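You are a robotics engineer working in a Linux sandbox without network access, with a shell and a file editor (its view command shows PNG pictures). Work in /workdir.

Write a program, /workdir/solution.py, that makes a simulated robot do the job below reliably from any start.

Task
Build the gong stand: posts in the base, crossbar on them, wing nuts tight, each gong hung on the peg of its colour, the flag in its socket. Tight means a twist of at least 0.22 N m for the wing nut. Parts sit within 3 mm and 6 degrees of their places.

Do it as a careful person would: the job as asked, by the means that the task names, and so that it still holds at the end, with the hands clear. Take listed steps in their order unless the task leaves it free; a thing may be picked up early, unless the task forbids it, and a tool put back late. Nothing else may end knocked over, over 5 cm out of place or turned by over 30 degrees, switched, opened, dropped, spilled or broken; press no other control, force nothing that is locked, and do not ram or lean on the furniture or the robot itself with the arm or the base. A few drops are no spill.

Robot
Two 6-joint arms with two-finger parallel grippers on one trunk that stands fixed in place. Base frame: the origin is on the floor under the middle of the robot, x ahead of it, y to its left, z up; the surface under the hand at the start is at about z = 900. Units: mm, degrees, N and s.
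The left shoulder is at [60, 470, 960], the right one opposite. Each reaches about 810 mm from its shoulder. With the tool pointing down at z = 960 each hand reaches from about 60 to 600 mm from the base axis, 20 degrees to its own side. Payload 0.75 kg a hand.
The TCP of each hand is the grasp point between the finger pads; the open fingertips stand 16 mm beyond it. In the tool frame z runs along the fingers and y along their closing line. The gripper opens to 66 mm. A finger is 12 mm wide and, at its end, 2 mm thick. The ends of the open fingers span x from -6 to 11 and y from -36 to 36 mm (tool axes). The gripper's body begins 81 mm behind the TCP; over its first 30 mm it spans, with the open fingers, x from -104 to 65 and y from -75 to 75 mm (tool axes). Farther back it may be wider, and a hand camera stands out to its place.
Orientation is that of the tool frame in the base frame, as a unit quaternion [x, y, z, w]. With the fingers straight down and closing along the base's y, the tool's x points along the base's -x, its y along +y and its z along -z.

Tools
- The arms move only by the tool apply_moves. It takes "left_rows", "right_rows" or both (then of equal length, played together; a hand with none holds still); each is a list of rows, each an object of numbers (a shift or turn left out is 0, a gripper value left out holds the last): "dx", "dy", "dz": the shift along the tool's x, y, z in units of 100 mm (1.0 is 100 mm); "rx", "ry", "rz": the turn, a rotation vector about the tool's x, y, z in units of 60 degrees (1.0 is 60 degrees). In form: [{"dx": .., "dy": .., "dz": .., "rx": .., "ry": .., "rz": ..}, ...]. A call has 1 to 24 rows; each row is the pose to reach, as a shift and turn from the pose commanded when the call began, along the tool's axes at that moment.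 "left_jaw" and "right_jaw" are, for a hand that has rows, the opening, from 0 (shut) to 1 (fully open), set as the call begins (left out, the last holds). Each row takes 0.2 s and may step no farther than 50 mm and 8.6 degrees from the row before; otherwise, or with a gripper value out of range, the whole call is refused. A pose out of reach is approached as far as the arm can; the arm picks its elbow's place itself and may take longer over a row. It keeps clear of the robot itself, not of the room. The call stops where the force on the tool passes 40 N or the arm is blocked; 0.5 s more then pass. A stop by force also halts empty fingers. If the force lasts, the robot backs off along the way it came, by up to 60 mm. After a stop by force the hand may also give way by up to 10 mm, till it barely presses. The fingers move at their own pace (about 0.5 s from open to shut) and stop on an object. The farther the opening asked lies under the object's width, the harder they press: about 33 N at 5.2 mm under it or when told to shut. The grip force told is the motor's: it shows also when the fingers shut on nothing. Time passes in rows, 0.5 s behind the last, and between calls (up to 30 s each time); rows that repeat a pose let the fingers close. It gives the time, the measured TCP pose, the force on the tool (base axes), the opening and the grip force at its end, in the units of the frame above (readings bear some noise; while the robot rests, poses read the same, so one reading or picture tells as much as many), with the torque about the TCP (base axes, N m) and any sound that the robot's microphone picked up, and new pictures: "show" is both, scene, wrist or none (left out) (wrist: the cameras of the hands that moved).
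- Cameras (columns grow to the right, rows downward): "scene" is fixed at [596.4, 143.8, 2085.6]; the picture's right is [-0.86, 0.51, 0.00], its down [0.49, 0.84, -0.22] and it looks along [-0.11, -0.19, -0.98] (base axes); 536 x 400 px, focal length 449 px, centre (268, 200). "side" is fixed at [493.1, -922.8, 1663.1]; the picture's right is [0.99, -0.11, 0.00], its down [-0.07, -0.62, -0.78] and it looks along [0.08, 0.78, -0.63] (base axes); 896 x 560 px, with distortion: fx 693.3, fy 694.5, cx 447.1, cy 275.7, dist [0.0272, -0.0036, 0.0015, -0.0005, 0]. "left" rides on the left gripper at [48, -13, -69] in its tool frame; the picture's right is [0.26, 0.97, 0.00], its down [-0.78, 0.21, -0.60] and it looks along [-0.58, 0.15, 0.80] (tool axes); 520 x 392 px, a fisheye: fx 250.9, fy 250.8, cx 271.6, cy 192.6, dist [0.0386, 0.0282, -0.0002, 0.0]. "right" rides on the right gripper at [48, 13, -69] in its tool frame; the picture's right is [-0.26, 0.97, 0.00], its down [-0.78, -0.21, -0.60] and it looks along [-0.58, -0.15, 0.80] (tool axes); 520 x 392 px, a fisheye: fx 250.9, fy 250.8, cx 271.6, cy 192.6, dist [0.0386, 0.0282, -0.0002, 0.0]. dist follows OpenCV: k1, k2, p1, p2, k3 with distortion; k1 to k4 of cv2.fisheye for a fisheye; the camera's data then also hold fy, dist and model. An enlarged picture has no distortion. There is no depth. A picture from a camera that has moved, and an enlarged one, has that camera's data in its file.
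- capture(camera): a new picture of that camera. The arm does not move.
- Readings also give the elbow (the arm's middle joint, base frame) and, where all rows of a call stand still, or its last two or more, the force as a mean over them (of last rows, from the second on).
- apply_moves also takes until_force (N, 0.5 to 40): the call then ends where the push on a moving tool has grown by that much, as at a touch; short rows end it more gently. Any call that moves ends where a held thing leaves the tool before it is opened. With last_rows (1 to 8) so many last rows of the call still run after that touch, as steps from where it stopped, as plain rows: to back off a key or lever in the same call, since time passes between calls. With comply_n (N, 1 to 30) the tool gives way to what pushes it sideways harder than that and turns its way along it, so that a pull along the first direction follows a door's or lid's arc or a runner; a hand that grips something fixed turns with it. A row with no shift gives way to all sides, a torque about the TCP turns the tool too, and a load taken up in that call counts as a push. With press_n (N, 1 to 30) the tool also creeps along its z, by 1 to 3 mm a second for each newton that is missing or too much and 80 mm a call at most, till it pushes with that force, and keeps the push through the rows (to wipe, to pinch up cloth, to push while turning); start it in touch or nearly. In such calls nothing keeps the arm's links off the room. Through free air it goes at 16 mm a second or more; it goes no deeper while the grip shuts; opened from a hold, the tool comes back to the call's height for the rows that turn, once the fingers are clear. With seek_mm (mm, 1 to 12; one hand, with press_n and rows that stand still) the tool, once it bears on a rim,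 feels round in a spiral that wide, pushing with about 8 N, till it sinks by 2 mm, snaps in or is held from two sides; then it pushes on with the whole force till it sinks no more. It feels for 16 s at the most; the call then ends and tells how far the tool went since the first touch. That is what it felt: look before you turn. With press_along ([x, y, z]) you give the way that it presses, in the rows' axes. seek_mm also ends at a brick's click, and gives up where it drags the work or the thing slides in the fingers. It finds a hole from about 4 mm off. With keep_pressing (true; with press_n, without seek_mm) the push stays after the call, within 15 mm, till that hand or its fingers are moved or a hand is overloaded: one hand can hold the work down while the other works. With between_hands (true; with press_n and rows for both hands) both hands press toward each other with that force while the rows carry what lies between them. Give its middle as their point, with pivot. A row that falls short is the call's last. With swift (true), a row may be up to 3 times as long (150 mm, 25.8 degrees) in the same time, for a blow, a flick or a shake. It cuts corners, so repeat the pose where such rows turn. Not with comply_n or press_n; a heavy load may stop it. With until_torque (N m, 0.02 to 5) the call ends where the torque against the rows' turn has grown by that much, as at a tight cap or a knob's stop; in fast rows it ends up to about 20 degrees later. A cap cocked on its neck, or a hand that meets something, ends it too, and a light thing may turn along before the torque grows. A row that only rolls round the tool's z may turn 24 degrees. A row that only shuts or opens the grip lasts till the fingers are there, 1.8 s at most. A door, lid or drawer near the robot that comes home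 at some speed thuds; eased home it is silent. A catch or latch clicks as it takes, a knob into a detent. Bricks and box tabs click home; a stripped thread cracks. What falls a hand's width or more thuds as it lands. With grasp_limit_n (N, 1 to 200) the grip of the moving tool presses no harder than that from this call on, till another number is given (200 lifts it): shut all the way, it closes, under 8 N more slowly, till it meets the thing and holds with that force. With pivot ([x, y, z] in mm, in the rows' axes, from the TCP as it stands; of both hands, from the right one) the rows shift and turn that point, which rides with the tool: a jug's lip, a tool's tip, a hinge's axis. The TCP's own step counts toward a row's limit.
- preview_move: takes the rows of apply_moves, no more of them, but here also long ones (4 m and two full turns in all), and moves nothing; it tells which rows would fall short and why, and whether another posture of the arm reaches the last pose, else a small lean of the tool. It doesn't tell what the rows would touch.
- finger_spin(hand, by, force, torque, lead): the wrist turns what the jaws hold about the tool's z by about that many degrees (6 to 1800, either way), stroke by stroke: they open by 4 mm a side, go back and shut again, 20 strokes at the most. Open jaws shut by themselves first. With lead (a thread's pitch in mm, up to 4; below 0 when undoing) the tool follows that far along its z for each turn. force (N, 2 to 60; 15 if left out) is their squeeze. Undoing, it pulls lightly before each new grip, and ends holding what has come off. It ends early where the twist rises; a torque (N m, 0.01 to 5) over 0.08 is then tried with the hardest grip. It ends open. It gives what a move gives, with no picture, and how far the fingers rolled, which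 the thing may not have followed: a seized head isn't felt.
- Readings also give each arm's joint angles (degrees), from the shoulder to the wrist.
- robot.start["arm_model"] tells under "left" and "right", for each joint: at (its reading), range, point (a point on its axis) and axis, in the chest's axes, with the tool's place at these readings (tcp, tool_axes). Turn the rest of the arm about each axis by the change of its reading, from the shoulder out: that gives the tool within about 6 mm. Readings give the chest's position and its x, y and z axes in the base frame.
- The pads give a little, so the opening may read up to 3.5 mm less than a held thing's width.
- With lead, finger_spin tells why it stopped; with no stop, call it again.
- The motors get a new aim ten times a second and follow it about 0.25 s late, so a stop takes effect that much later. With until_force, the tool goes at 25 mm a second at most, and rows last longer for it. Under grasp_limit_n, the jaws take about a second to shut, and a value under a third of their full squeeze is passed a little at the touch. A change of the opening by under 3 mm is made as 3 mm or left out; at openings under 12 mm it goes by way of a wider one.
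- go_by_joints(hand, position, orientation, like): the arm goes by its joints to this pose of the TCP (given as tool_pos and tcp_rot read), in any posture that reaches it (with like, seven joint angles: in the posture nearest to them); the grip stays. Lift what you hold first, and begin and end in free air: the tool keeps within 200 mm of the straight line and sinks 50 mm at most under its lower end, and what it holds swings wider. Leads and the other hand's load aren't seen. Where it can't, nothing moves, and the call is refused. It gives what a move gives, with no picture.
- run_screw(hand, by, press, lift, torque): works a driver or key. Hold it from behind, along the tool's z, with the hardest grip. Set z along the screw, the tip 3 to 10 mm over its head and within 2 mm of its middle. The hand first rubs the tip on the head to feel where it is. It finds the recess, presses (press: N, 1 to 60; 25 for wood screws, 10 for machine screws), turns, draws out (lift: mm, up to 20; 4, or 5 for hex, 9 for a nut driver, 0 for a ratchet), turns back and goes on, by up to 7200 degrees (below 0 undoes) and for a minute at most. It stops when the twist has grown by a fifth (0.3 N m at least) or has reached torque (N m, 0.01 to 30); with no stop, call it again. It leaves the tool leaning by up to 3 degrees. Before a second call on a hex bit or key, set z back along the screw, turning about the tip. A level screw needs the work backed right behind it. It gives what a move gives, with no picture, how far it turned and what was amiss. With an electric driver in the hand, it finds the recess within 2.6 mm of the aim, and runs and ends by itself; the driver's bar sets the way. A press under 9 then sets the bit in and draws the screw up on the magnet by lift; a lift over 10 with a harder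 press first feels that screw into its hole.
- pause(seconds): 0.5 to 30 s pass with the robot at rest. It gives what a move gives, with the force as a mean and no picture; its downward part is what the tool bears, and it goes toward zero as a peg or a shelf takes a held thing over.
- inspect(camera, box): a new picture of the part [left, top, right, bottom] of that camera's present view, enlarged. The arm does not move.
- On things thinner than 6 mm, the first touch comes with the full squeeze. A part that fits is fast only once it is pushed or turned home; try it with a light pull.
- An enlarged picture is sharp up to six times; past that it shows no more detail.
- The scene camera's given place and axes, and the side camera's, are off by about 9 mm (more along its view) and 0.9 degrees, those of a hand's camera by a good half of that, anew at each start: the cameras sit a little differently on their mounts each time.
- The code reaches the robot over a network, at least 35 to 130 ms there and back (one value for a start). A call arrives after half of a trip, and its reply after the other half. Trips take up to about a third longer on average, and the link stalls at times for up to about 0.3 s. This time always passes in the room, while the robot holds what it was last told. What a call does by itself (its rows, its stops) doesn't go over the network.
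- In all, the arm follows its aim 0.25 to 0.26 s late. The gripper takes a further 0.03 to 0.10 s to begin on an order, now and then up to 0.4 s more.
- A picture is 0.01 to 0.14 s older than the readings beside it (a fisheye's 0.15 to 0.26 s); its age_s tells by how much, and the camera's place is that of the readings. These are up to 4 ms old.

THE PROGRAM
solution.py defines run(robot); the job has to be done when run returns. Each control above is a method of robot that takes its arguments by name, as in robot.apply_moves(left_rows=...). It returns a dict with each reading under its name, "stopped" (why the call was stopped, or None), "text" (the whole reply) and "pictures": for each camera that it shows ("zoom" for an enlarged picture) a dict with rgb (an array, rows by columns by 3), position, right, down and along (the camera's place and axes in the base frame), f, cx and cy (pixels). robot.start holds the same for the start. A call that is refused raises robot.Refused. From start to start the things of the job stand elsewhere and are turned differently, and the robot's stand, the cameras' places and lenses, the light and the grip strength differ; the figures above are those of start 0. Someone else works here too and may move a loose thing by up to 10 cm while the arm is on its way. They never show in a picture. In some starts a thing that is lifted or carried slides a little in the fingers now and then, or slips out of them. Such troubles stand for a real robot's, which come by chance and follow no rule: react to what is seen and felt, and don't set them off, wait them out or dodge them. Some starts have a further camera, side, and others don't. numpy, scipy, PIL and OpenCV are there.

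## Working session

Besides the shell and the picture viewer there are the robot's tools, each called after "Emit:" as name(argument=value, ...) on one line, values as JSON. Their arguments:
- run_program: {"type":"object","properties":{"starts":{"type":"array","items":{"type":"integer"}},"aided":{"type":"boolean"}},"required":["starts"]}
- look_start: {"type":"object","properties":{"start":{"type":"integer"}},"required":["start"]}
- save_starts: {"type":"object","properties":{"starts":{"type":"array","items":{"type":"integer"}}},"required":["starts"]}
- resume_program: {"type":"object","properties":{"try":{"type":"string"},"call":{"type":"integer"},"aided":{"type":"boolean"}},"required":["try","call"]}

Start 0 reads:
t: 0.0
left_tool_pos: [265.3, 116.5, 1108.4]
left_tcp_rot: [0.002, 1.0, 0.01, -0.006]
left_wrist_force: [0.1, 0.4, 0.6]
left_wrist_torque: [0.0, -0.01, -0.02]
left_width: 66.0
left_finger_force: 0.0
left_joint angles: [59.8, 12.0, 0.0, 65.0, 0.1, 104.2, 59.6]
left_elbow: [121.1, 365.9, 1240.9]
right_tool_pos: [262.6, -121.4, 1108.9]
right_tcp_rot: [-0.002, 1.0, -0.009, -0.004]
right_wrist_force: [-0.4, 0.6, -0.6]
right_wrist_torque: [-0.01, 0.01, 0.01]
right_width: 66.0
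right_finger_force: 0.0
right_joint angles: [59.9, 10.6, 0.0, 66.9, -0.1, 103.6, 59.6]
right_elbow: [116.8, -371.0, 1244.2]
chest position: [-0.0, -0.2, 959.9]
chest axes: [[1.0, -0.0002, 0.0], [0.0002, 1.0, 0.0], [0.0, 0.0, 1.0]]
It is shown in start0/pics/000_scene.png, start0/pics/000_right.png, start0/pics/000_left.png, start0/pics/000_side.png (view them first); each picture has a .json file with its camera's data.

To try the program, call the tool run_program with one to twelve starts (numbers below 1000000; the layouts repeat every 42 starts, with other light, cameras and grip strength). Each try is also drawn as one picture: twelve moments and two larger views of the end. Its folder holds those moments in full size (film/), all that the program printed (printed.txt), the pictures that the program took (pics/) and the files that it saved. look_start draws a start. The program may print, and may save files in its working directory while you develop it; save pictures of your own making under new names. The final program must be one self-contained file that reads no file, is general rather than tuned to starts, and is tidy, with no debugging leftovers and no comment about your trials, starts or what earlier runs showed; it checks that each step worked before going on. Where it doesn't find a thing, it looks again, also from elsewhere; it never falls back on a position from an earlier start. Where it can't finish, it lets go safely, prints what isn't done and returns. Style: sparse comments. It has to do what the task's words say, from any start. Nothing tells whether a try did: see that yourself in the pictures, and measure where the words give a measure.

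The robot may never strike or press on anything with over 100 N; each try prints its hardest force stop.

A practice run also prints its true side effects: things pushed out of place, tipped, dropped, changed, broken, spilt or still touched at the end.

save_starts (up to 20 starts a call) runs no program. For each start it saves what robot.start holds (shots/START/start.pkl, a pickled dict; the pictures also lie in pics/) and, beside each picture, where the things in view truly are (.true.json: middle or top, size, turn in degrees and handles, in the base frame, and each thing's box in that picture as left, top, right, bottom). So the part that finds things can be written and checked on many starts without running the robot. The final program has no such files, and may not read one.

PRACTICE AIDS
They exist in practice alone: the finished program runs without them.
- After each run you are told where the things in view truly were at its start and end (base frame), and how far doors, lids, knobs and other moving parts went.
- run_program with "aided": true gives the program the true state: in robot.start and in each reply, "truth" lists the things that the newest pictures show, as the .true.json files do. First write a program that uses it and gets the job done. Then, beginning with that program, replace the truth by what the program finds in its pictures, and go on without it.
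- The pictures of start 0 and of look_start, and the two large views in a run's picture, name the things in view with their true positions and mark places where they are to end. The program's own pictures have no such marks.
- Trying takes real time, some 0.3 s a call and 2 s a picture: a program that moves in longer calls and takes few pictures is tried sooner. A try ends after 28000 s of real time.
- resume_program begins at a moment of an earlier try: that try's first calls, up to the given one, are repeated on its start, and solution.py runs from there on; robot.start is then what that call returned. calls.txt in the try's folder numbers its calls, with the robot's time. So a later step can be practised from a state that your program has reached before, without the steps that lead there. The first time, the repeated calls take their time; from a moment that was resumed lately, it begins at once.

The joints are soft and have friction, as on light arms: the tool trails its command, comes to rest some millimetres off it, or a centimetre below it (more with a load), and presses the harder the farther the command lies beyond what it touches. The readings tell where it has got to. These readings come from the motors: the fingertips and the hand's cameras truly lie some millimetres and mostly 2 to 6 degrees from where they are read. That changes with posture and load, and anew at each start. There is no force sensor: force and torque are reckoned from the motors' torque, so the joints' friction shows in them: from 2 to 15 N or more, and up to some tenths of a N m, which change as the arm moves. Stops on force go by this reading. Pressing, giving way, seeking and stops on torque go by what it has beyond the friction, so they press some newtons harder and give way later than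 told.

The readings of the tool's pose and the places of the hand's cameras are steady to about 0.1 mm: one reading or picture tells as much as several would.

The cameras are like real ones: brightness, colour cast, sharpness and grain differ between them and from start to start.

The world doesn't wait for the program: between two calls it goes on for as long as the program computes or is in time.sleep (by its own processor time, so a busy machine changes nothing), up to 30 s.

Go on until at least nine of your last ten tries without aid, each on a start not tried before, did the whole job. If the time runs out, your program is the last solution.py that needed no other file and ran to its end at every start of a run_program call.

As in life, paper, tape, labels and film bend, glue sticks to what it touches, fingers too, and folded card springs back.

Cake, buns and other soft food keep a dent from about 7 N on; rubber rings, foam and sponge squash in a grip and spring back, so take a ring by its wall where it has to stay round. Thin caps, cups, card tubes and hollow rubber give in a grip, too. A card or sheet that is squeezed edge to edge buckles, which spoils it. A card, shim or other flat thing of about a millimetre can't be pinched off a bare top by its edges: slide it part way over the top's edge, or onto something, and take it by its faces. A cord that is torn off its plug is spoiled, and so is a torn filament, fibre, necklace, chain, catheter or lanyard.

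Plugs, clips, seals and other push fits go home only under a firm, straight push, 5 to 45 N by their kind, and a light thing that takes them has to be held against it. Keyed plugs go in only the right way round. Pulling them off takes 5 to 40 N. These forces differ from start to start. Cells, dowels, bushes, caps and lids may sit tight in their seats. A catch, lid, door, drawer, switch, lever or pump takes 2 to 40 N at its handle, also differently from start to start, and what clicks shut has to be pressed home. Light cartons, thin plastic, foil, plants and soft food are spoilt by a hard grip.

```bash
cd /workdir; ls -laR . | head -60; cat start0/pics/*.json; nproc; free -g; python3 -c "import cv2, scipy, numpy; print(cv2.__version__, scipy.__version__, numpy.__version__)"
```

```text
.:
total 16
drwxr-xr-x  4 agent agent 4096 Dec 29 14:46 .
drwxr-xr-x 22 root  root  4096 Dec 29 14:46 ..
drwxr-xr-x  2 agent agent 4096 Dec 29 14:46 pics
drwxr-xr-x  3 agent agent 4096 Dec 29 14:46 start0

./pics:
total 8
drwxr-xr-x 2 agent agent 4096 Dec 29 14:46 .
drwxr-xr-x 4 agent agent 4096 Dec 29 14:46 ..

./start0:
total 12
drwxr-xr-x 3 agent agent 4096 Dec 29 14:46 .
drwxr-xr-x 4 agent agent 4096 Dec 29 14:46 ..
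drwxr-xr-x 2 agent agent 4096 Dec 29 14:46 pics

./start0/pics:
total 1624
drwxr-xr-x 2 agent agent   4096 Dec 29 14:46 .
drwxr-xr-x 3 agent agent   4096 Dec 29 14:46 ..
-rw-r--r-- 1 agent agent    268 Jan  1  1970 000_left.json
-rw-r--r-- 1 agent agent 309998 Jan  1  1970 000_left.png
-rw-r--r-- 1 agent agent    272 Jan  1  1970 000_right.json
-rw-r--r-- 1 agent agent 312762 Jan  1  1970 000_right.png
-rw-r--r-- 1 agent agent    196 Jan  1  1970 000_scene.json
-rw-r--r-- 1 agent agent 307592 Jan  1  1970 000_scene.png
-rw-r--r-- 1 agent agent    276 Jan  1  1970 000_side.json
-rw-r--r-- 1 agent agent 699417 Jan  1  1970 000_side.png
{"position": [218.1, 102.7, 1178.9], "right": [-0.2526, 0.9673, 0.021], "down": [0.7839, 0.1918, 0.5906], "along": [0.5673, 0.1656, -0.8067], "f": 250.9, "cx": 271.6, "cy": 192.6, "fy": 250.8, "dist": [0.0386, 0.0282, -0.0002, 0.0], "model": "fisheye", "age_s": 0.218}{"position": [215.5, -107.7, 1178.1], "right": [0.2527, 0.9673, -0.0184], "down": [0.7809, -0.1926, 0.5943], "along": [0.5714, -0.1645, -0.8041], "f": 250.9, "cx": 271.6, "cy": 192.6, "fy": 250.8, "dist": [0.0386, 0.0282, -0.0002, 0.0], "model": "fisheye", "age_s": 0.221}{"position": [596.4, 143.8, 2085.6], "right": [-0.8626, 0.5058, 0.0], "down": [0.4938, 0.8421, -0.2167], "along": [-0.1096, -0.1869, -0.9762], "f": 449.1, "cx": 268.0, "cy": 200.0, "age_s": 0.078}{"position": [493.1, -922.8, 1663.1], "right": [0.9943, -0.1064, 0.0], "down": [-0.0666, -0.6226, -0.7797], "along": [0.0829, 0.7753, -0.6261], "f": 693.3, "cx": 447.1, "cy": 275.7, "fy": 694.5, "dist": [0.0272, -0.0036, 0.0015, -0.0005, 0], "model": "radial", "age_s": 0.068}2
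               total        used        free      shared  buff/cache   available
Mem:               3           0           3           0           0           3
Swap:              0           0           0
4.12.0 1.16.1 2.3.5
```

View /workdir/start0/pics/000_scene.png

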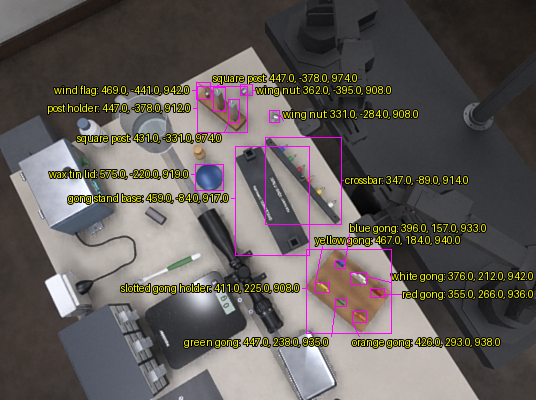

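View /workdir/start0/pics/000_side.png

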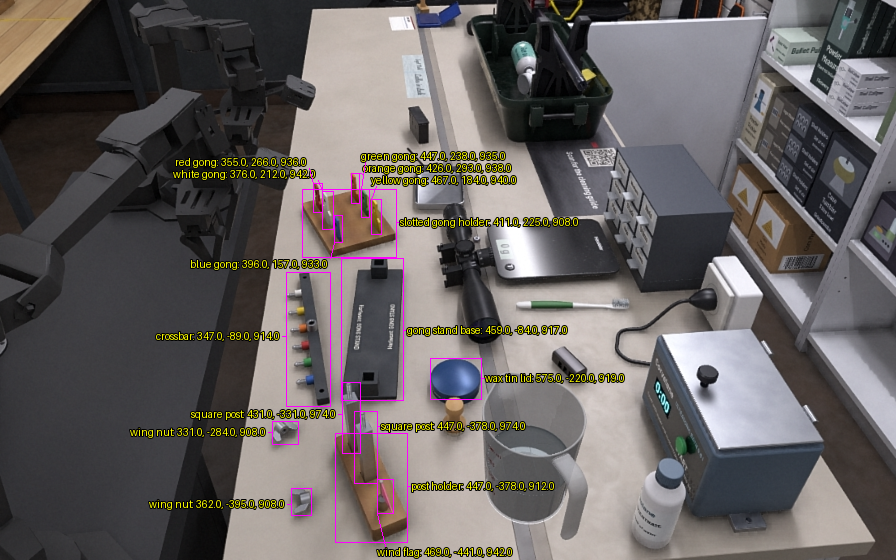

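View /workdir/start0/pics/000_left.png

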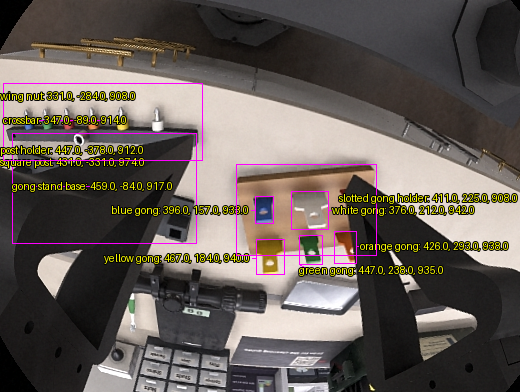

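View /workdir/start0/pics/000_right.png

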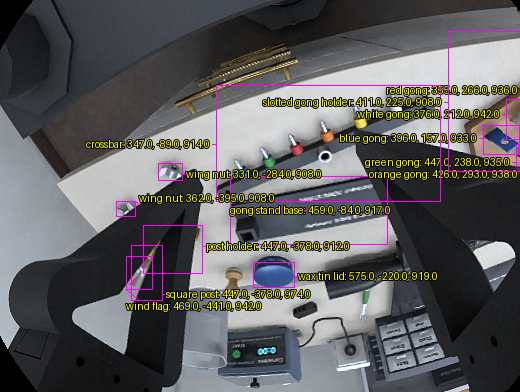

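Emit:
save_starts(starts=[0,1,2,3,4,5,6,7,8,9,10,11,12,13,14,15,16,17,18,19])

```text
shots/0: start.pkl, pics/000_scene.true.json, pics/000_right.true.json, pics/000_left.true.json, pics/000_side.true.json
shots/1: start.pkl, pics/000_scene.true.json, pics/000_right.true.json, pics/000_left.true.json, pics/000_side.true.json
shots/2: start.pkl, pics/000_scene.true.json, pics/000_right.true.json, pics/000_left.true.json, pics/000_side.true.json
shots/3: start.pkl, pics/000_scene.true.json, pics/000_right.true.json, pics/000_left.true.json, pics/000_side.true.json
shots/4: start.pkl, pics/000_scene.true.json, pics/000_right.true.json, pics/000_left.true.json, pics/000_side.true.json
shots/5: start.pkl, pics/000_scene.true.json, pics/000_right.true.json, pics/000_left.true.json, pics/000_side.true.json
shots/6: start.pkl, pics/000_scene.true.json, pics/000_right.true.json, pics/000_left.true.json, pics/000_side.true.json
shots/7: start.pkl, pics/000_scene.true.json, pics/000_right.true.json, pics/000_left.true.json, pics/000_side.true.json
shots/8: start.pkl, pics/000_scene.true.json, pics/000_right.true.json, pics/000_left.true.json, pics/000_side.true.json
shots/9: start.pkl, pics/000_scene.true.json, pics/000_right.true.json, pics/000_left.true.json, pics/000_side.true.json
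shots/10: start.pkl, pics/000_scene.true.json, pics/000_right.true.json, pics/000_left.true.json, pics/000_side.true.json
shots/11: start.pkl, pics/000_scene.true.json, pics/000_right.true.json, pics/000_left.true.json, pics/000_side.true.json
shots/12: start.pkl, pics/000_scene.true.json, pics/000_right.true.json, pics/000_left.true.json, pics/000_side.true.json
shots/13: start.pkl, pics/000_scene.true.json, pics/000_right.true.json, pics/000_left.true.json, pics/000_side.true.json
shots/14: start.pkl, pics/000_scene.true.json, pics/000_right.true.json, pics/000_left.true.json, pics/000_side.true.json
shots/15: start.pkl, pics/000_scene.true.json, pics/000_right.true.json, pics/000_left.true.json, pics/000_side.true.json
shots/16: start.pkl, pics/000_scene.true.json, pics/000_right.true.json, pics/000_left.true.json, pics/000_side.true.json
shots/17: start.pkl, pics/000_scene.true.json, pics/000_right.true.json, pics/000_left.true.json, pics/000_side.true.json
shots/18: start.pkl, pics/000_scene.true.json, pics/000_right.true.json, pics/000_left.true.json, pics/000_side.true.json
shots/19: start.pkl, pics/000_scene.true.json, pics/000_right.true.json, pics/000_left.true.json, pics/000_side.true.json
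```

Emit:
save_starts(starts=[20,21,22,23,24,25,26,27,28,29])

```text
shots/20: start.pkl, pics/000_scene.true.json, pics/000_right.true.json, pics/000_left.true.json, pics/000_side.true.json
shots/21: start.pkl, pics/000_scene.true.json, pics/000_right.true.json, pics/000_left.true.json, pics/000_side.true.json
shots/22: start.pkl, pics/000_scene.true.json, pics/000_right.true.json, pics/000_left.true.json, pics/000_side.true.json
shots/23: start.pkl, pics/000_scene.true.json, pics/000_right.true.json, pics/000_left.true.json, pics/000_side.true.json
shots/24: start.pkl, pics/000_scene.true.json, pics/000_right.true.json, pics/000_left.true.json, pics/000_side.true.json
shots/25: start.pkl, pics/000_scene.true.json, pics/000_right.true.json, pics/000_left.true.json, pics/000_side.true.json
shots/26: start.pkl, pics/000_scene.true.json, pics/000_right.true.json, pics/000_left.true.json, pics/000_side.true.json
shots/27: start.pkl, pics/000_scene.true.json, pics/000_right.true.json, pics/000_left.true.json, pics/000_side.true.json
shots/28: start.pkl, pics/000_scene.true.json, pics/000_right.true.json, pics/000_left.true.json, pics/000_side.true.json
shots/29: start.pkl, pics/000_scene.true.json, pics/000_right.true.json, pics/000_left.true.json, pics/000_side.true.json
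```

```bash
cd /workdir; ls -R shots/0; cat shots/0/pics/000_scene.true.json; echo; python3 -c "
import pickle
d=pickle.load(open('shots/0/start.pkl','rb'))
for k,v in d.items():
    if k=='pictures':
        for c,p in v.items():
            print(c,{a:(b.shape if hasattr(b,'shape') else b) for a,b in p.items()})
    else: print(k,v)
"
```

```text
shots/0:
pics
start.pkl

shots/0/pics:
000_left.json
000_left.png
000_left.true.json
000_right.json
000_right.png
000_right.true.json
000_scene.json
000_scene.png
000_scene.true.json
000_side.json
000_side.png
000_side.true.json
{"time_s": 0.0, "things": [{"name": "gong stand base", "centre": [459.0, -84.0, 917.0], "size": [300.0, 80.0, 34.0], "yaw": -94.0, "tilt": 0, "foot_top_z": [900.0, 934.0], "box": [235, 146, 309, 255]}, {"name": "square post", "centre": [431.0, -331.0, 974.0], "size": [16.0, 16.0, 138.0], "yaw": -71.0, "tilt": 0, "foot_top_z": [905.0, 1043.0], "box": [228, 99, 239, 122]}, {"name": "square post", "centre": [447.0, -378.0, 974.0], "size": [16.0, 16.0, 138.0], "yaw": -71.0, "tilt": 0, "foot_top_z": [905.0, 1043.0], "box": [213, 87, 225, 111]}, {"name": "white gong", "centre": [376.0, 212.0, 942.0], "size": [42.0, 4.0, 75.0], "yaw": -69.0, "tilt": 0, "foot_top_z": [905.0, 980.0], "box": [350, 272, 366, 284]}, {"name": "yellow gong", "centre": [467.0, 184.0, 940.0], "size": [38.0, 4.0, 71.0], "yaw": -69.0, "tilt": 0, "foot_top_z": [905.0, 976.0], "box": [315, 282, 329, 292]}, {"name": "orange gong", "centre": [426.0, 293.0, 938.0], "size": [34.0, 4.0, 67.0], "yaw": -69.0, "tilt": 0, "foot_top_z": [905.0, 972.0], "box": [352, 311, 366, 322]}, {"name": "red gong", "centre": [355.0, 266.0, 936.0], "size": [30.0, 4.0, 63.0], "yaw": -69.0, "tilt": 0, "foot_top_z": [905.0, 968.0], "box": [370, 288, 384, 297]}, {"name":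 "green gong", "centre": [447.0, 238.0, 935.0], "size": [27.0, 4.0, 60.0], "yaw": -69.0, "tilt": 0, "foot_top_z": [905.0, 965.0], "box": [335, 298, 346, 306]}, {"name": "blue gong", "centre": [396.0, 157.0, 933.0], "size": [24.0, 4.0, 57.0], "yaw": -69.0, "tilt": 0, "foot_top_z": [905.0, 962.0], "box": [335, 260, 345, 268]}, {"name": "crossbar", "centre": [347.0, -89.0, 914.0], "size": [300.0, 44.0, 28.0], "yaw": -81.0, "tilt": 0, "foot_top_z": [900.0, 928.0], "box": [265, 137, 341, 224]}, {"name": "wind flag", "centre": [469.0, -441.0, 942.0], "size": [42.0, 12.0, 75.0], "yaw": -71.0, "tilt": 2, "foot_top_z": [904.0, 980.0], "box": [196, 82, 210, 99]}, {"name": "wing nut", "centre": [362.0, -395.0, 908.0], "size": [36.0, 17.0, 23.0], "yaw": -79.0, "tilt": 90, "foot_top_z": [900.0, 917.0], "box": [240, 84, 252, 95]}, {"name": "wing nut", "centre": [331.0, -284.0, 908.0], "size": [36.0, 17.0, 23.0], "yaw": 41.0, "tilt": 90, "foot_top_z": [900.0, 917.0], "box": [269, 110, 279, 122]}, {"name": "slotted gong holder", "centre": [411.0, 225.0, 908.0], "size": [180.0, 130.0, 16.0], "yaw": -69.0, "tilt": 0, "foot_top_z": [900.0, 916.0], "box": [306, 249, 391, 333]}, {"name": "post holder", "centre": [447.0, -378.0, 912.0], "size": [150.0, 45.0, 24.0], "yaw": -71.0, "tilt": 0, "foot_top_z": [900.0, 924.0], "box": [197, 86, 247, 132]}, {"name": "wax tin lid", "centre": [575.0, -220.0, 919.0], "size": [74.0, 74.0, 8.0], "yaw": -90.0, "tilt": 0, "foot_top_z": [915.0, 923.0], "box": [195, 164, 223, 190]}]}
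stopped None
text t: 0.0
left_tool_pos: [265.3, 116.5, 1108.4]
left_tcp_rot: [0.002, 1.0, 0.01, -0.006]
left_wrist_force: [0.1, 0.4, 0.6]
left_wrist_torque: [0.0, -0.01, -0.02]
left_width: 66.0
left_finger_force: 0.0
left_joint angles: [59.8, 12.0, 0.0, 65.0, 0.1, 104.2, 59.6]
left_elbow: [121.1, 365.9, 1240.9]
right_tool_pos: [262.6, -121.4, 1108.9]
right_tcp_rot: [-0.002, 1.0, -0.009, -0.004]
right_wrist_force: [-0.4, 0.6, -0.6]
right_wrist_torque: [-0.01, 0.01, 0.01]
right_width: 66.0
right_finger_force: 0.0
right_joint angles: [59.9, 10.6, 0.0, 66.9, -0.1, 103.6, 59.6]
right_elbow: [116.8, -371.0, 1244.2]
chest position: [-0.0, -0.2, 959.9]
chest axes: [[1.0, -0.0002, 0.0], [0.0002, 1.0, 0.0], [0.0, 0.0, 1.0]]
t 0.0
left_tool_pos [265.3, 116.5, 1108.4]
left_tcp_rot [0.002, 1.0, 0.01, -0.006]
left_wrist_force [0.1, 0.4, 0.6]
left_wrist_torque [0.0, -0.01, -0.02]
left_width 66.0
left_finger_force 0.0
left_joint angles [59.8, 12.0, 0.0, 65.0, 0.1, 104.2, 59.6]
left_elbow [121.1, 365.9, 1240.9]
right_tool_pos [262.6, -121.4, 1108.9]
right_tcp_rot [-0.002, 1.0, -0.009, -0.004]
right_wrist_force [-0.4, 0.6, -0.6]
right_wrist_torque [-0.01, 0.01, 0.01]
right_width 66.0
right_finger_force 0.0
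right_joint angles [59.9, 10.6, 0.0, 66.9, -0.1, 103.6, 59.6]
right_elbow [116.8, -371.0, 1244.2]
chest position [-0.0, -0.2, 959.9]
chest axes [[1.0, -0.0002, 0.0], [0.0002, 1.0, 0.0], [0.0, 0.0, 1.0]]
scene {'position': (3,), 'right': (3,), 'down': (3,), 'along': (3,), 'f': 449.1, 'cx': 268.0, 'cy': 200.0, 'age_s': 0.078, 'rgb': (400, 536, 3)}
right {'position': (3,), 'right': (3,), 'down': (3,), 'along': (3,), 'f': 250.9, 'cx': 271.6, 'cy': 192.6, 'fy': 250.8, 'dist': (4,), 'model': 'fisheye', 'age_s': 0.221, 'rgb': (392, 520, 3)}
left {'position': (3,), 'right': (3,), 'down': (3,), 'along': (3,), 'f': 250.9, 'cx': 271.6, 'cy': 192.6, 'fy': 250.8, 'dist': (4,), 'model': 'fisheye', 'age_s': 0.218, 'rgb': (392, 520, 3)}
side {'position': (3,), 'right': (3,), 'down': (3,), 'along': (3,), 'f': 693.3, 'cx': 447.1, 'cy': 275.7, 'fy': 694.5, 'dist': (5,), 'model': 'radial', 'age_s': 0.068, 'rgb': (560, 896, 3)}
arm_model {'left': {'at': [59.8, 12.04, 0.0, 65.02, 0.12, 104.25, 59.58], 'range': [[-175.0, 175.0], [-104.0, 70.0], [0.0, 0.0], [2.0, 178.0], [-175.0, 175.0], [-105.0, 126.0], [-175.0, 175.0]], 'point': [[60.0, 470.0, -48.0], [60.0, 470.0, 0.0], [60.0, 470.0, 0.0], [120.8, 365.6, 281.0], [218.8, 197.1, 325.8], [267.9, 112.9, 348.1], [266.5, 114.9, 243.4]], 'axis': [[0.0, 0.0, -1.0], [0.8643, 0.5031, 0.0], [0.0, 0.0, 0.0], [0.8643, 0.5031, 0.0], [-0.4903, 0.8423, -0.2239], [0.8645, 0.5026, -0.002], [0.0132, -0.0188, 0.9997]], 'slides': [False, False, False, False, False, False, False], 'tcp': [265.3, 116.6, 148.4], 'tool_axes': [[-0.9999, 0.0034, 0.0125], [0.0036, 0.9998, 0.0187], [-0.0125, 0.0187, -0.9997]]}, 'right': {'at': [59.87, 10.64, 0.0, 66.87, -0.07, 103.55, 59.6], 'range': [[-175.0, 175.0], [-104.0, 70.0], [0.0, 0.0], [2.0, 178.0], [-175.0, 175.0], [-105.0,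 126.0], [-175.0, 175.0]], 'point': [[60.0, -470.0, -48.1], [60.0, -470.0, 0.0], [60.0, -470.0, 0.0], [117.2, -371.5, 283.8], [215.2, -202.6, 327.1], [264.2, -118.1, 348.7], [263.3, -119.9, 244.0]], 'axis': [[0.0, 0.0, 1.0], [-0.8649, 0.5019, 0.0], [0.0, 0.0, 0.0], [-0.8649, 0.5019, 0.0], [0.49, 0.8445, 0.2162], [-0.8648, 0.5021, -0.0012], [-0.0084, -0.0167, -0.9998]], 'slides': [False, False, False, False, False, False, False], 'tcp': [262.6, -121.5, 149.0], 'tool_axes': [[-1.0, -0.0037, 0.0076], [-0.0038, 0.9999, -0.0167], [-0.0076, -0.0167, -0.9998]]}}
```

```bash
cd /workdir; python3 -c "
import pickle,json,glob
for s in range(30):
    d=pickle.load(open(f'shots/{s}/start.pkl','rb'))
    T={}
    for f in sorted(glob.glob(f'shots/{s}/pics/*.true.json')):
        for t in json.load(open(f))['things']:
            T[(t['name'],tuple(t['centre']))]=t
    print('==',s,[ (k,d[k]['rgb'].shape[:2]) for k in d if isinstance(d[k],dict) and 'rgb' in d[k]], d['left_tool_pos'],d['right_tool_pos'], d['scene']['position'], d['scene']['f'],d['left']['f'], d['side']['position'] if 'side' in d else None)
    for k,t in T.items():
        if 'gong' in t['name'] and t['name'].split()[-1]=='gong': continue
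        print('   ',t['name'],t['centre'],t['size'],t['yaw'],t['tilt'])
    print('    ',[(t['name'][:3],t['size'][0],t['size'][2],t['yaw']) for t in T.values() if t['name'].split()[-1]=='gong'])
" | head -330
```

```text
Traceback (most recent call last):
  File "<string>", line 9, in <module>
    print('==',s,[ (k,d[k]['rgb'].shape[:2]) for k in d if isinstance(d[k],dict) and 'rgb' in d[k]], d['left_tool_pos'],d['right_tool_pos'], d['scene']['position'], d['scene']['f'],d['left']['f'], d['side']['position'] if 'side' in d else None)
                                                                                                                                             ~^^^^^^^^^
KeyError: 'scene'
```

```bash
cd /workdir; python3 -c "
import pickle
d=pickle.load(open('shots/0/start.pkl','rb'))
print(d.keys())
"; python3 -c "
import pickle,json,glob
for s in range(30):
    d0=pickle.load(open(f'shots/{s}/start.pkl','rb'))
    d=d0['pictures']
    T={}
    for f in sorted(glob.glob(f'shots/{s}/pics/*.true.json')):
        for t in json.load(open(f))['things']:
            T[(t['name'],tuple(t['centre']))]=t
    print('==',s,[ (k,d[k]['rgb'].shape[:2]) for k in d], d0['left_tool_pos'],d0['right_tool_pos'], d['scene']['position'], d['scene']['f'],d['left']['f'], d['side']['position'] if 'side' in d else None)
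    o=''
    for k,t in T.items():
        if 'gong' in t['name'] and t['name'].split()[-1]=='gong': continue
        o+=' | %s %s %d %d'%(t['name'][-10:],[int(x) for x in t['centre']],t['yaw'],t['tilt'])
    print(o)
    print('    ',[(t['name'][:3],int(t['size'][0]),int(t['size'][2]),int(t['yaw'])) for t in T.values() if t['name'].split()[-1]=='gong'])
" | head -330
```

```text
dict_keys(['stopped', 'text', 't', 'left_tool_pos', 'left_tcp_rot', 'left_wrist_force', 'left_wrist_torque', 'left_width', 'left_finger_force', 'left_joint angles', 'left_elbow', 'right_tool_pos', 'right_tcp_rot', 'right_wrist_force', 'right_wrist_torque', 'right_width', 'right_finger_force', 'right_joint angles', 'right_elbow', 'chest position', 'chest axes', 'pictures', 'arm_model'])
== 0 [('scene', (400, 536)), ('right', (392, 520)), ('left', (392, 520)), ('side', (560, 896))] [265.3, 116.5, 1108.4] [262.6, -121.4, 1108.9] [ 596.4  143.8 2085.6] 449.1 250.9 [ 493.1 -922.8 1663.1]
 | stand base [459, -84, 917] -94 0 | quare post [431, -331, 974] -71 0 | quare post [447, -378, 974] -71 0 | crossbar [347, -89, 914] -81 0 | wind flag [469, -441, 942] -71 2 | wing nut [362, -395, 908] -79 90 | wing nut [331, -284, 908] 41 90 | ong holder [411, 225, 908] -69 0 | ost holder [447, -378, 912] -71 0 | ax tin lid [575, -220, 919] -90 0
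     [('whi', 42, 75, -69), ('yel', 38, 71, -69), ('ora', 34, 67, -69), ('red', 30, 63, -69), ('gre', 27, 60, -69), ('blu', 24, 57, -69)]
== 1 [('scene', (400, 536)), ('right', (392, 520)), ('left', (392, 520)), ('side', (560, 896))] [270.8, 101.7, 1108.7] [258.8, -129.3, 1108.3] [ 784.1   34.9 2073.6] 332.2 250.9 [ 775.9 -802.2 1758.3]
 | stand base [411, -41, 917] -95 0 | quare post [458, -310, 974] -105 0 | quare post [445, -358, 974] -105 0 | crossbar [290, -39, 914] -87 0 | wind flag [428, -423, 942] -105 2 | wing nut [315, -316, 908] 150 90 | wing nut [340, -406, 908] -143 90 | ong holder [342, 236, 908] -91 0 | ax tin lid [525, -170, 919] -90 0 | te wax tin [525, -170, 910] -90 0
     [('whi', 42, 75, -91), ('yel', 38, 71, -91), ('ora', 34, 67, -91), ('red', 30, 63, -91), ('gre', 27, 60, -91), ('blu', 24, 57, -91)]
== 2 [('scene', (400, 536)), ('right', (392, 520)), ('left', (392, 520)), ('side', (560, 896))] [285.1, 751.0, 1103.2] [274.3, -91.1, 1108.2] [ 367.6  153.1 2168.4] 399.0 250.9 [ 449.1 -564.3 1909.9]
 | stand base [553, 12, 917] -89 0 | quare post [487, -220, 974] -85 0 | quare post [491, -270, 974] -85 0 | crossbar [457, 7, 914] 96 0 | wind flag [497, -337, 942] -85 2 | wing nut [529, -397, 908] 9 90 | wing nut [384, -268, 908] 135 90 | ost holder [491, -270, 912] -85 0 | e magazine [675, 685, 927] -78 0 | ax tin lid [675, -120, 919] -90 0
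     [('whi', 42, 75, -102), ('yel', 38, 71, -102), ('ora', 34, 67, -102), ('red', 30, 63, -102), ('gre', 27, 60, -102), ('blu', 24, 57, -102)]
== 3 [('scene', (400, 536)), ('right', (392, 520)), ('left', (392, 520)), ('side', (560, 896))] [317.2, 727.9, 1096.4] [336.2, -707.2, 1097.0] [ 677.1 -109.8 2291.1] 377.1 250.9 [ 445.1  690.5 2075.6]
 | stand base [517, -34, 917] -91 0 | quare post [523, -243, 974] -92 0 | quare post [522, -293, 974] -92 0 | crossbar [405, -113, 914] -78 0 | wind flag [519, -360, 942] -92 2 | wing nut [488, -415, 908] 19 90 | wing nut [442, -326, 908] 9 90 | e magazine [625, 635, 927] -78 0 | hex key [625, 530, 902] -70 0
     [('whi', 42, 75, -108), ('yel', 38, 71, -108), ('ora', 34, 67, -108), ('red', 30, 63, -108), ('gre', 27, 60, -108), ('blu', 24, 57, -108)]
== 4 [('scene', (400, 536)), ('right', (392, 520)), ('left', (392, 520)), ('side', (560, 896))] [296.1, 196.1, 1137.6] [300.5, -469.8, 1155.9] [ 823.4  255.1 2075.1] 340.5 250.9 [ 325.5 -640.7 1835.6]
 | stand base [553, 44, 917] -81 0 | quare post [520, -178, 974] -67 0 | quare post [540, -224, 974] -67 0 | crossbar [452, 60, 914] -90 0 | wind flag [566, -285, 942] -67 2 | wing nut [415, -258, 908] -129 90 | wing nut [434, -126, 908] 23 90 | ong holder [488, 378, 908] -74 0 | ost holder [540, -224, 912] -67 0
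     [('whi', 42, 75, -74), ('yel', 38, 71, -74), ('ora', 34, 67, -74), ('red', 30, 63, -74), ('gre', 27, 60, -74), ('blu', 24, 57, -74)]
== 5 [('scene', (400, 536)), ('right', (392, 520)), ('left', (392, 520)), ('side', (560, 896))] [350.4, 689.5, 1100.1] [295.8, -195.3, 1110.9] [ 659.2  167.4 2157.4] 471.5 250.9 [1456.8  200.5 1743.1]
 | stand base [508, -78, 917] 91 0 | quare post [529, -340, 974] -85 0 | quare post [533, -390, 974] -85 0 | crossbar [391, -175, 914] -86 0 | wind flag [539, -456, 942] -85 2 | wing nut [491, -270, 908] 161 90 | wing nut [435, -434, 908] -112 90 | e magazine [625, 585, 927] -78 0 | ost holder [533, -390, 912] -85 0 | ax tin lid [625, -220, 919] -90 0
     [('whi', 42, 75, -112), ('yel', 38, 71, -112), ('ora', 34, 67, -112), ('red', 30, 63, -112), ('gre', 27, 60, -112), ('blu', 24, 57, -112)]
== 6 [('scene', (400, 536)), ('right', (392, 520)), ('left', (392, 520)), ('side', (560, 896))] [313.5, 165.8, 1109.0] [358.3, -678.5, 1098.1] [ 533.4  149.4 2124.1] 400.2 250.9 [ 898.1  571.4 1866.2]
 | stand base [565, 10, 917] -90 0 | quare post [561, -251, 974] -108 0 | quare post [546, -299, 974] -108 0 | crossbar [453, 11, 914] 86 0 | wind flag [526, -362, 942] -108 2 | wing nut [450, -384, 908] -131 90 | wing nut [464, -316, 908] -39 90 | ong holder [514, 310, 908] -115 0
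     [('whi', 42, 75, -115), ('yel', 38, 71, -115), ('ora', 34, 67, -115), ('red', 30, 63, -115), ('gre', 27, 60, -115), ('blu', 24, 57, -115)]
== 7 [('scene', (400, 536)), ('right', (392, 520)), ('left', (392, 520)), ('side', (560, 896))] [364.8, 289.7, 1109.3] [277.0, -81.2, 1108.5] [ 502.  -151.7 2033.5] 390.2 250.9 [1167.9  300.1 1867. ]
 | stand base [541, 8, 917] -93 0 | quare post [530, -251, 974] -65 0 | quare post [552, -296, 974] -65 0 | crossbar [452, 10, 914] -90 0 | wind flag [580, -356, 942] -65 2 | wing nut [416, -196, 908] -168 90 | wing nut [392, -102, 908] 74 90 | ong holder [533, 309, 908] -95 0 | ost holder [552, -296, 912] -65 0 | parts tray [700, 430, 909] -94 0
     [('whi', 42, 75, -95), ('yel', 38, 71, -95), ('ora', 34, 67, -95), ('red', 30, 63, -95), ('gre', 27, 60, -95), ('blu', 24, 57, -95)]
== 8 [('scene', (400, 536)), ('right', (392, 520)), ('left', (392, 520)), ('side', (560, 896))] [310.5, 170.9, 1109.0] [263.6, -118.6, 1108.9] [ 682.9 -372.6 2009.4] 406.8 250.9 [1370.5   98.8 1558. ]
 | stand base [424, -53, 917] -88 0 | quare post [412, -309, 974] -88 0 | quare post [413, -359, 974] -88 0 | crossbar [299, -90, 914] 77 0 | wind flag [416, -426, 942] -88 2 | wing nut [277, -283, 908] -66 90 | wing nut [481, -297, 908] -46 90 | ong holder [374, 276, 908] -110 0 | ax tin lid [525, -170, 919] -90 0 | te wax tin [525, -170, 910] -90 0
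     [('whi', 42, 75, -110), ('yel', 38, 71, -110), ('ora', 34, 67, -110), ('red', 30, 63, -110), ('gre', 27, 60, -110), ('blu', 24, 57, -110)]
== 9 [('scene', (400, 536)), ('right', (392, 520)), ('left', (392, 520)), ('side', (560, 896))] [333.6, 253.6, 1109.6] [276.6, -82.8, 1108.4] [ 710.8  203.1 2054.9] 516.1 250.9 [ 818.4 -541.3 1868.3]
 | stand base [510, -7, 917] -90 0 | quare post [519, -201, 974] -90 0 | quare post [519, -251, 974] -90 0 | crossbar [402, 37, 914] -97 0 | wind flag [518, -317, 942] -90 2 | wing nut [584, -315, 908] -88 90 | wing nut [445, -264, 908] 84 90 | ong holder [437, 317, 908] -106 0 | ost holder [519, -251, 912] -90 0 | ax tin lid [625, -120, 919] -90 0
     [('whi', 42, 75, -106), ('yel', 38, 71, -106), ('ora', 34, 67, -106), ('red', 30, 63, -106), ('gre', 27, 60, -106), ('blu', 24, 57, -106)]
== 10 [('scene', (400, 536)), ('right', (392, 520)), ('left', (392, 520)), ('side', (560, 896))] [267.3, 112.6, 1108.8] [260.4, -126.8, 1108.6] [ 585.9 -410.1 2016.1] 416.0 250.9 [1046.3  297.  1820.9]
 | stand base [390, -102, 917] -87 0 | quare post [378, -315, 974] -91 0 | quare post [377, -365, 974] -91 0 | crossbar [273, -101, 914] -87 0 | wind flag [376, -431, 942] -91 2 | wing nut [314, -421, 908] 101 90 | wing nut [323, -310, 908] -101 90 | ong holder [380, 190, 908] -92 0 | ost holder [377, -365, 912] -91 0 | ax tin lid [525, -220, 919] -90 0
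     [('whi', 42, 75, -92), ('yel', 38, 71, -92), ('ora', 34, 67, -92), ('red', 30, 63, -92), ('gre', 27, 60, -92), ('blu', 24, 57, -92)]
== 11 [('scene', (400, 536)), ('right', (392, 520)), ('left', (392, 520)), ('side', (560, 896))] [275.2, 223.9, 1130.3] [383.1, -638.5, 1098.8] [ 399.2 -457.6 2079.7] 483.4 250.9 [1199.  -800.  2147.8]
 | stand base [473, 51, 917] -87 0 | quare post [456, -145, 974] -84 0 | quare post [461, -195, 974] -84 0 | crossbar [352, 60, 914] -90 0 | wind flag [468, -261, 942] -84 2 | wing nut [473, -330, 908] -22 90 | wing nut [390, -179, 908] 3 90 | ong holder [417, 337, 908] -63 0 | ifle scope [625, 192, 929] -88 8
     [('whi', 42, 75, -63), ('yel', 38, 71, -63), ('ora', 34, 67, -63), ('red', 30, 63, -63), ('gre', 27, 60, -63), ('blu', 24, 57, -63)]
== 12 [('scene', (400, 536)), ('right', (392, 520)), ('left', (392, 520)), ('side', (560, 896))] [277.8, 220.4, 1135.9] [281.8, -63.4, 1107.4] [ 636.9  285.6 2018.6] 482.4 250.9 [ 627.  -626.9 1848.6]
 | stand base [443, 14, 917] -89 0 | quare post [379, -250, 974] -96 0 | quare post [374, -300, 974] -96 0 | crossbar [337, 19, 914] -85 0 | wind flag [367, -366, 942] -96 2 | wing nut [288, -226, 908] -85 90 | wing nut [513, -188, 908] 15 90 | ong holder [411, 289, 908] -98 0 | ost holder [374, -300, 912] -96 0 | ax tin lid [575, -120, 919] -90 0
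     [('whi', 42, 75, -98), ('yel', 38, 71, -98), ('ora', 34, 67, -98), ('red', 30, 63, -98), ('gre', 27, 60, -98), ('blu', 24, 57, -98)]
== 13 [('scene', (400, 536)), ('right', (392, 520)), ('left', (392, 520)), ('side', (560, 896))] [280.6, 69.3, 1108.2] [302.5, -183.8, 1109.7] [ 546.9  179.8 2060.7] 460.9 250.9 [  322.1 -1289.6  1742.4]
 | stand base [454, -89, 917] -90 0 | quare post [388, -352, 974] -87 0 | quare post [391, -401, 974] -87 0 | crossbar [348, -86, 914] -96 0 | wind flag [395, -468, 942] -87 2 | wing nut [301, -288, 908] -111 90 | wing nut [464, -303, 908] -116 90 | ong holder [419, 178, 908] -84 0 | ost holder [391, -401, 912] -87 0 | ax tin lid [575, -220, 919] -90 0
     [('whi', 42, 75, -84), ('yel', 38, 71, -84), ('ora', 34, 67, -84), ('red', 30, 63, -84), ('gre', 27, 60, -84), ('blu', 24, 57, -84)]
== 14 [('scene', (400, 536)), ('right', (392, 520)), ('left', (392, 520)), ('side', (560, 896))] [290.7, 750.0, 1102.1] [357.5, -680.2, 1098.2] [ 972.6 -284.4 2238.6] 394.4 250.9 [ 358.4 -635.  2084.9]
 | stand base [563, 13, 917] -90 0 | quare post [530, -212, 974] -80 0 | quare post [539, -262, 974] -80 0 | crossbar [448, 30, 914] 77 0 | wind flag [550, -327, 942] -80 2 | wing nut [625, -390, 908] 161 90 | wing nut [430, -355, 908] -162 90 | e magazine [675, 685, 927] -78 0
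     [('whi', 42, 75, -98), ('yel', 38, 71, -98), ('ora', 34, 67, -98), ('red', 30, 63, -98), ('gre', 27, 60, -98), ('blu', 24, 57, -98)]
== 15 [('scene', (400, 536)), ('right', (392, 520)), ('left', (392, 520)), ('side', (560, 896))] [301.1, 186.0, 1109.3] [279.1, -74.6, 1107.6] [ 790.6 -186.2 2009.5] 380.3 250.9 [ 976.7  434.5 1860.4]
 | stand base [454, -10, 917] -92 0 | quare post [435, -242, 974] -95 0 | quare post [431, -292, 974] -95 0 | crossbar [352, 10, 914] -90 0 | wind flag [425, -358, 942] -95 2 | wing nut [302, -38, 908] 90 90 | wing nut [328, -187, 908] -75 90 | ong holder [423, 328, 908] -110 0 | ost holder [431, -292, 912] -95 0 | ax tin lid [575, -120, 919] -90 0
     [('whi', 42, 75, -110), ('yel', 38, 71, -110), ('ora', 34, 67, -110), ('red', 30, 63, -110), ('gre', 27, 60, -110), ('blu', 24, 57, -110)]
== 16 [('scene', (400, 536)), ('right', (392, 520)), ('left', (392, 520)), ('side', (560, 896))] [268.7, 768.4, 1098.4] [278.5, -76.4, 1108.4] [ 734.6  515.  2147.2] 412.9 250.9 [ 949.  -413.6 1964.3]
 | stand base [527, 22, 917] -92 0 | quare post [539, -247, 974] -83 0 | quare post [545, -297, 974] -83 0 | crossbar [417, 33, 914] -94 0 | wind flag [552, -363, 942] -83 2 | wing nut [357, -161, 908] 84 90 | wing nut [459, -197, 908] -56 90 | ax tin lid [625, -120, 919] -90 0 | ost holder [545, -297, 912] -83 0 | wax dauber [615, -195, 927] -90 0
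     [('whi', 42, 75, -91), ('yel', 38, 71, -91), ('ora', 34, 67, -91), ('red', 30, 63, -91), ('gre', 27, 60, -91), ('blu', 24, 57, -91)]
== 17 [('scene', (400, 536)), ('right', (392, 520)), ('left', (392, 520)), ('side', (560, 896))] [349.9, 690.6, 1096.6] [308.8, -173.5, 1109.6] [ 388.1  296.6 2117.9] 447.6 250.9 [1492.1  297.6 1699. ]
 | stand base [530, -99, 917] -89 0 | quare post [524, -315, 974] -79 0 | quare post [533, -364, 974] -79 0 | crossbar [424, -134, 914] -88 0 | wind flag [546, -429, 942] -79 2 | wing nut [348, -148, 908] 111 90 | wing nut [406, -408, 908] -29 90 | e magazine [625, 585, 927] -78 0 | ost holder [533, -364, 912] -79 0 | ax tin lid [625, -220, 919] -90 0
     [('whi', 42, 75, -105), ('yel', 38, 71, -105), ('ora', 34, 67, -105), ('red', 30, 63, -105), ('gre', 27, 60, -105), ('blu', 24, 57, -105)]
== 18 [('scene', (400, 536)), ('right', (392, 520)), ('left', (392, 520)), ('side', (560, 896))] [307.0, 178.3, 1110.3] [283.2, -54.7, 1108.6] [ 472.7  242.7 2053.5] 458.9 250.9 [1264.3 -163.6 1778.8]
 | stand base [476, -17, 917] 89 0 | quare post [416, -225, 974] -75 0 | quare post [428, -274, 974] -75 0 | crossbar [355, 2, 914] -76 0 | wind flag [445, -338, 942] -75 2 | wing nut [293, -349, 908] -88 90 | wing nut [317, -195, 908] 78 90 | ong holder [392, 291, 908] -86 0 | ost holder [428, -274, 912] -75 0 | ax tin lid [575, -120, 919] -90 0
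     [('whi', 42, 75, -86), ('yel', 38, 71, -86), ('ora', 34, 67, -86), ('red', 30, 63, -86), ('gre', 27, 60, -86), ('blu', 24, 57, -86)]
== 19 [('scene', (400, 536)), ('right', (392, 520)), ('left', (392, 520)), ('side', (560, 896))] [334.9, 708.7, 1099.1] [318.3, -726.6, 1097.8] [ 608.2  396.9 2222.9] 549.5 250.9 [1215.5 -593.5 1947.2]
 | stand base [521, -100, 917] -86 0 | quare post [543, -328, 974] -111 0 | quare post [525, -375, 974] -111 0 | crossbar [395, -83, 914] 97 0 | wind flag [501, -437, 942] -111 2 | wing nut [408, -422, 908] 128 90 | wing nut [409, -339, 908] -27 90 | e magazine [625, 585, 927] -78 0 | hex key [625, 480, 902] -70 0 | ost holder [525, -375, 912] -111 0
     [('whi', 42, 75, -108), ('yel', 38, 71, -108), ('ora', 34, 67, -108), ('red', 30, 63, -108), ('gre', 27, 60, -108), ('blu', 24, 57, -108)]
== 20 [('scene', (400, 536)), ('right', (392, 520)), ('left', (392, 520)), ('side', (560, 896))] [291.9, 202.1, 1109.4] [300.5, -470.1, 1156.1] [ 706.4 -391.2 1998.1] 419.6 250.9 [1129.3  317.4 1790.9]
 | stand base [408, 18, 917] -98 0 | quare post [411, -261, 974] -100 0 | quare post [403, -311, 974] -100 0 | crossbar [307, 56, 914] -91 0 | wind flag [392, -376, 942] -100 2 | wing nut [246, 13, 908] -110 90 | wing nut [305, -351, 908] 27 90 | ong holder [396, 317, 908] -85 0 | ost holder [403, -311, 912] -100 0 | ifle scope [575, 142, 929] -88 8
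     [('whi', 42, 75, -85), ('yel', 38, 71, -85), ('ora', 34, 67, -85), ('red', 30, 63, -85), ('gre', 27, 60, -85), ('blu', 24, 57, -85)]
== 21 [('scene', (400, 536)), ('right', (392, 520)), ('left', (392, 520)), ('side', (560, 896))] [275.4, 224.4, 1140.3] [286.7, -33.6, 1107.7] [ 464.1   14.3 2039.7] 463.7 250.9 [1218.4  386.1 1720.4]
 | stand base [475, 51, 917] -93 0 | quare post [497, -181, 974] -104 0 | quare post [485, -229, 974] -104 0 | crossbar [379, 40, 914] -92 0 | wind flag [468, -294, 942] -104 2 | wing nut [308, -142, 908] -86 90 | wing nut [394, -213, 908] 36 90 | ong holder [438, 327, 908] -87 0 | ost holder [485, -229, 912] -104 0 | ax tin lid [575, -70, 919] -90 0
     [('whi', 42, 75, -87), ('yel', 38, 71, -87), ('ora', 34, 67, -87), ('red', 30, 63, -87), ('gre', 27, 60, -87), ('blu', 24, 57, -87)]
== 22 [('scene', (400, 536)), ('right', (392, 520)), ('left', (392, 520)), ('side', (560, 896))] [282.2, 215.5, 1157.8] [285.0, -44.3, 1107.7] [ 572.4  412.6 1972. ] 437.3 250.9 [ 535.9 -702.  1737.3]
 | stand base [452, 17, 917] -88 0 | quare post [469, -194, 974] -88 0 | quare post [471, -244, 974] -88 0 | crossbar [362, -10, 914] -89 0 | wind flag [473, -311, 942] -88 2 | wing nut [383, -224, 908] -54 90 | wing nut [331, -327, 908] 83 90 | ong holder [423, 300, 908] -104 0 | ost holder [471, -244, 912] -88 0 | ax tin lid [575, -120, 919] -90 0
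     [('whi', 42, 75, -104), ('yel', 38, 71, -104), ('ora', 34, 67, -104), ('red', 30, 63, -104), ('gre', 27, 60, -104), ('blu', 24, 57, -104)]
== 23 [('scene', (400, 536)), ('right', (392, 520)), ('left', (392, 520)), ('side', (560, 896))] [293.0, 749.8, 1099.4] [269.3, -105.1, 1108.6] [ 376.   346.5 2114.2] 540.9 250.9 [1213.7  545.7 1887.1]
 | stand base [503, 23, 917] -97 0 | quare post [499, -176, 974] -85 0 | quare post [503, -226, 974] -85 0 | crossbar [378, 7, 914] -86 0 | wind flag [509, -293, 942] -85 2 | wing nut [432, -228, 908] 127 90 | wing nut [398, -328, 908] 162 90 | ost holder [503, -226, 912] -85 0 | e magazine [625, 685, 927] -78 0 | ax tin lid [625, -120, 919] -90 0
     [('whi', 42, 75, -90), ('yel', 38, 71, -90), ('ora', 34, 67, -90), ('red', 30, 63, -90), ('gre', 27, 60, -90), ('blu', 24, 57, -90)]
== 24 [('scene', (400, 536)), ('right', (392, 520)), ('left', (392, 520)), ('side', (560, 896))] [278.7, 80.9, 1108.1] [305.9, -178.1, 1147.7] [ 497.1 -167.3 2132.9] 452.7 250.9 [1315.6 -660.3 1622. ]
 | stand base [526, -98, 917] -88 0 | quare post [512, -306, 974] -101 0 | quare post [502, -355, 974] -101 0 | crossbar [400, -201, 914] 82 0 | wind flag [489, -421, 942] -101 2 | wing nut [383, -415, 908] -137 90 | wing nut [397, -479, 908] -27 90 | ong holder [426, 217, 908] -88 0 | ost holder [502, -355, 912] -101 0 | ax tin lid [625, -220, 919] -90 0
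     [('whi', 42, 75, -88), ('yel', 38, 71, -88), ('ora', 34, 67, -88), ('red', 30, 63, -88), ('gre', 27, 60, -88), ('blu', 24, 57, -88)]
== 25 [('scene', (400, 536)), ('right', (392, 520)), ('left', (392, 520)), ('side', (560, 896))] [282.8, 62.8, 1108.2] [310.7, -169.3, 1108.6] [ 617.1   46.9 2101.3] 453.5 250.9 [ 919.2  658.1 1720.9]
 | stand base [498, -81, 917] -95 0 | quare post [506, -360, 974] -121 0 | quare post [481, -402, 974] -121 0 | crossbar [399, -152, 914] -91 0 | wind flag [447, -460, 942] -121 2 | wing nut [543, -270, 908] -102 90 | wing nut [581, -451, 908] -41 90 | ong holder [446, 206, 908] -110 0 | ost holder [481, -403, 912] -121 0 | ax tin lid [625, -220, 919] -90 0
     [('whi', 42, 75, -110), ('yel', 38, 71, -110), ('ora', 34, 67, -110), ('red', 30, 63, -110), ('gre', 27, 60, -110), ('blu', 24, 57, -110)]
== 26 [('scene', (400, 536)), ('right', (392, 520)), ('left', (392, 520)), ('side', (560, 896))] [271.8, 102.3, 1109.1] [332.5, -711.7, 1097.7] [ 591.  -495.7 2128.2] 456.7 250.9 [  403.9 -1154.3  2134.5]
 | stand base [444, -59, 917] -84 0 | quare post [476, -295, 974] -73 0 | quare post [490, -343, 974] -73 0 | crossbar [324, -65, 914] -91 0 | wind flag [510, -407, 942] -73 2 | wing nut [373, -257, 908] 166 90 | wing nut [379, -363, 908] 109 90 | ong holder [440, 279, 908] -82 0 | ifle scope [625, 92, 929] -88 8 | ost holder [490, -343, 912] -73 0
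     [('whi', 42, 75, -82), ('yel', 38, 71, -82), ('ora', 34, 67, -82), ('red', 30, 63, -82), ('gre', 27, 60, -82), ('blu', 24, 57, -82)]
== 27 [('scene', (400, 536)), ('right', (392, 520)), ('left', (392, 520)), ('side', (560, 896))] [325.9, 719.0, 1099.8] [257.0, -132.9, 1109.5] [ 539.  -180.3 2117.7] 421.9 250.9 [1017.   664.4 1943.8]
 | stand base [521, -43, 917] -88 0 | quare post [487, -294, 974] -83 0 | quare post [493, -344, 974] -83 0 | crossbar [398, -94, 914] -87 0 | wind flag [501, -410, 942] -83 2 | wing nut [398, -280, 908] -43 90 | wing nut [371, -426, 908] 177 90 | e magazine [625, 635, 927] -78 0 | ost holder [493, -344, 912] -83 0 | hex key [625, 530, 902] -70 0
     [('whi', 42, 75, -102), ('yel', 38, 71, -102), ('ora', 34, 67, -102), ('red', 30, 63, -102), ('gre', 27, 60, -102), ('blu', 24, 57, -102)]
== 28 [('scene', (400, 536)), ('right', (392, 520)), ('left', (392, 520)), ('side', (560, 896))] [311.5, 168.7, 1109.3] [260.7, -124.7, 1108.6] [ 759.2  145.2 2014.4] 356.0 250.9 [ 703.6 -728.9 1752.3]
 | stand base [393, -39, 917] -86 0 | quare post [423, -242, 974] -85 0 | quare post [427, -292, 974] -85 0 | crossbar [278, -64, 914] -89 0 | wind flag [433, -358, 942] -85 2 | wing nut [276, -253, 908] -121 90 | wing nut [482, -406, 908] -1 90 | ong holder [358, 260, 908] -124 0 | ost holder [427, -292, 912] -85 0 | ax tin lid [525, -170, 919] -90 0
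     [('whi', 42, 75, -124), ('yel', 38, 71, -124), ('ora', 34, 67, -124), ('red', 30, 63, -124), ('gre', 27, 60, -124), ('blu', 24, 57, -124)]
== 29 [('scene', (400, 536)), ('right', (392, 520)), ('left', (392, 520)), ('side', (560, 896))] [337.5, 705.7, 1100.8] [315.9, -729.1, 1099.8] [ 550.6  430.4 2227.4] 549.5 250.9 [ 779.2 -776.  2041. ]
 | stand base [552, -85, 917] -81 0 | quare post [557, -297, 974] -117 0 | quare post [535, -342, 974] -117 0 | crossbar [433, -71, 914] -91 0 | wind flag [505, -402, 942] -117 2 | wing nut [436, -277, 908] -178 90 | wing nut [426, -367, 908] 26 90 | e magazine [675, 585, 927] -78 0
     [('whi', 42, 75, -81), ('yel', 38, 71, -81), ('ora', 34, 67, -81), ('red', 30, 63, -81), ('gre', 27, 60, -81), ('blu', 24, 57, -81)]
```

```bash
cd /workdir; python3 -c "
from PIL import Image
im=Image.open('shots/0/pics/000_side.png').crop((240,150,480,560)).resize((960,1640),Image.LANCZOS); im.save('pics/a.png')
ims=[Image.open(f'shots/{s}/pics/000_scene.png') for s in range(12)]
W=Image.new('RGB',(536*4,400*3))
for i,m in enumerate(ims): W.paste(m,((i%4)*536,(i//4)*400))
W.save('pics/b.png')
"
```

```text
(no output)
```

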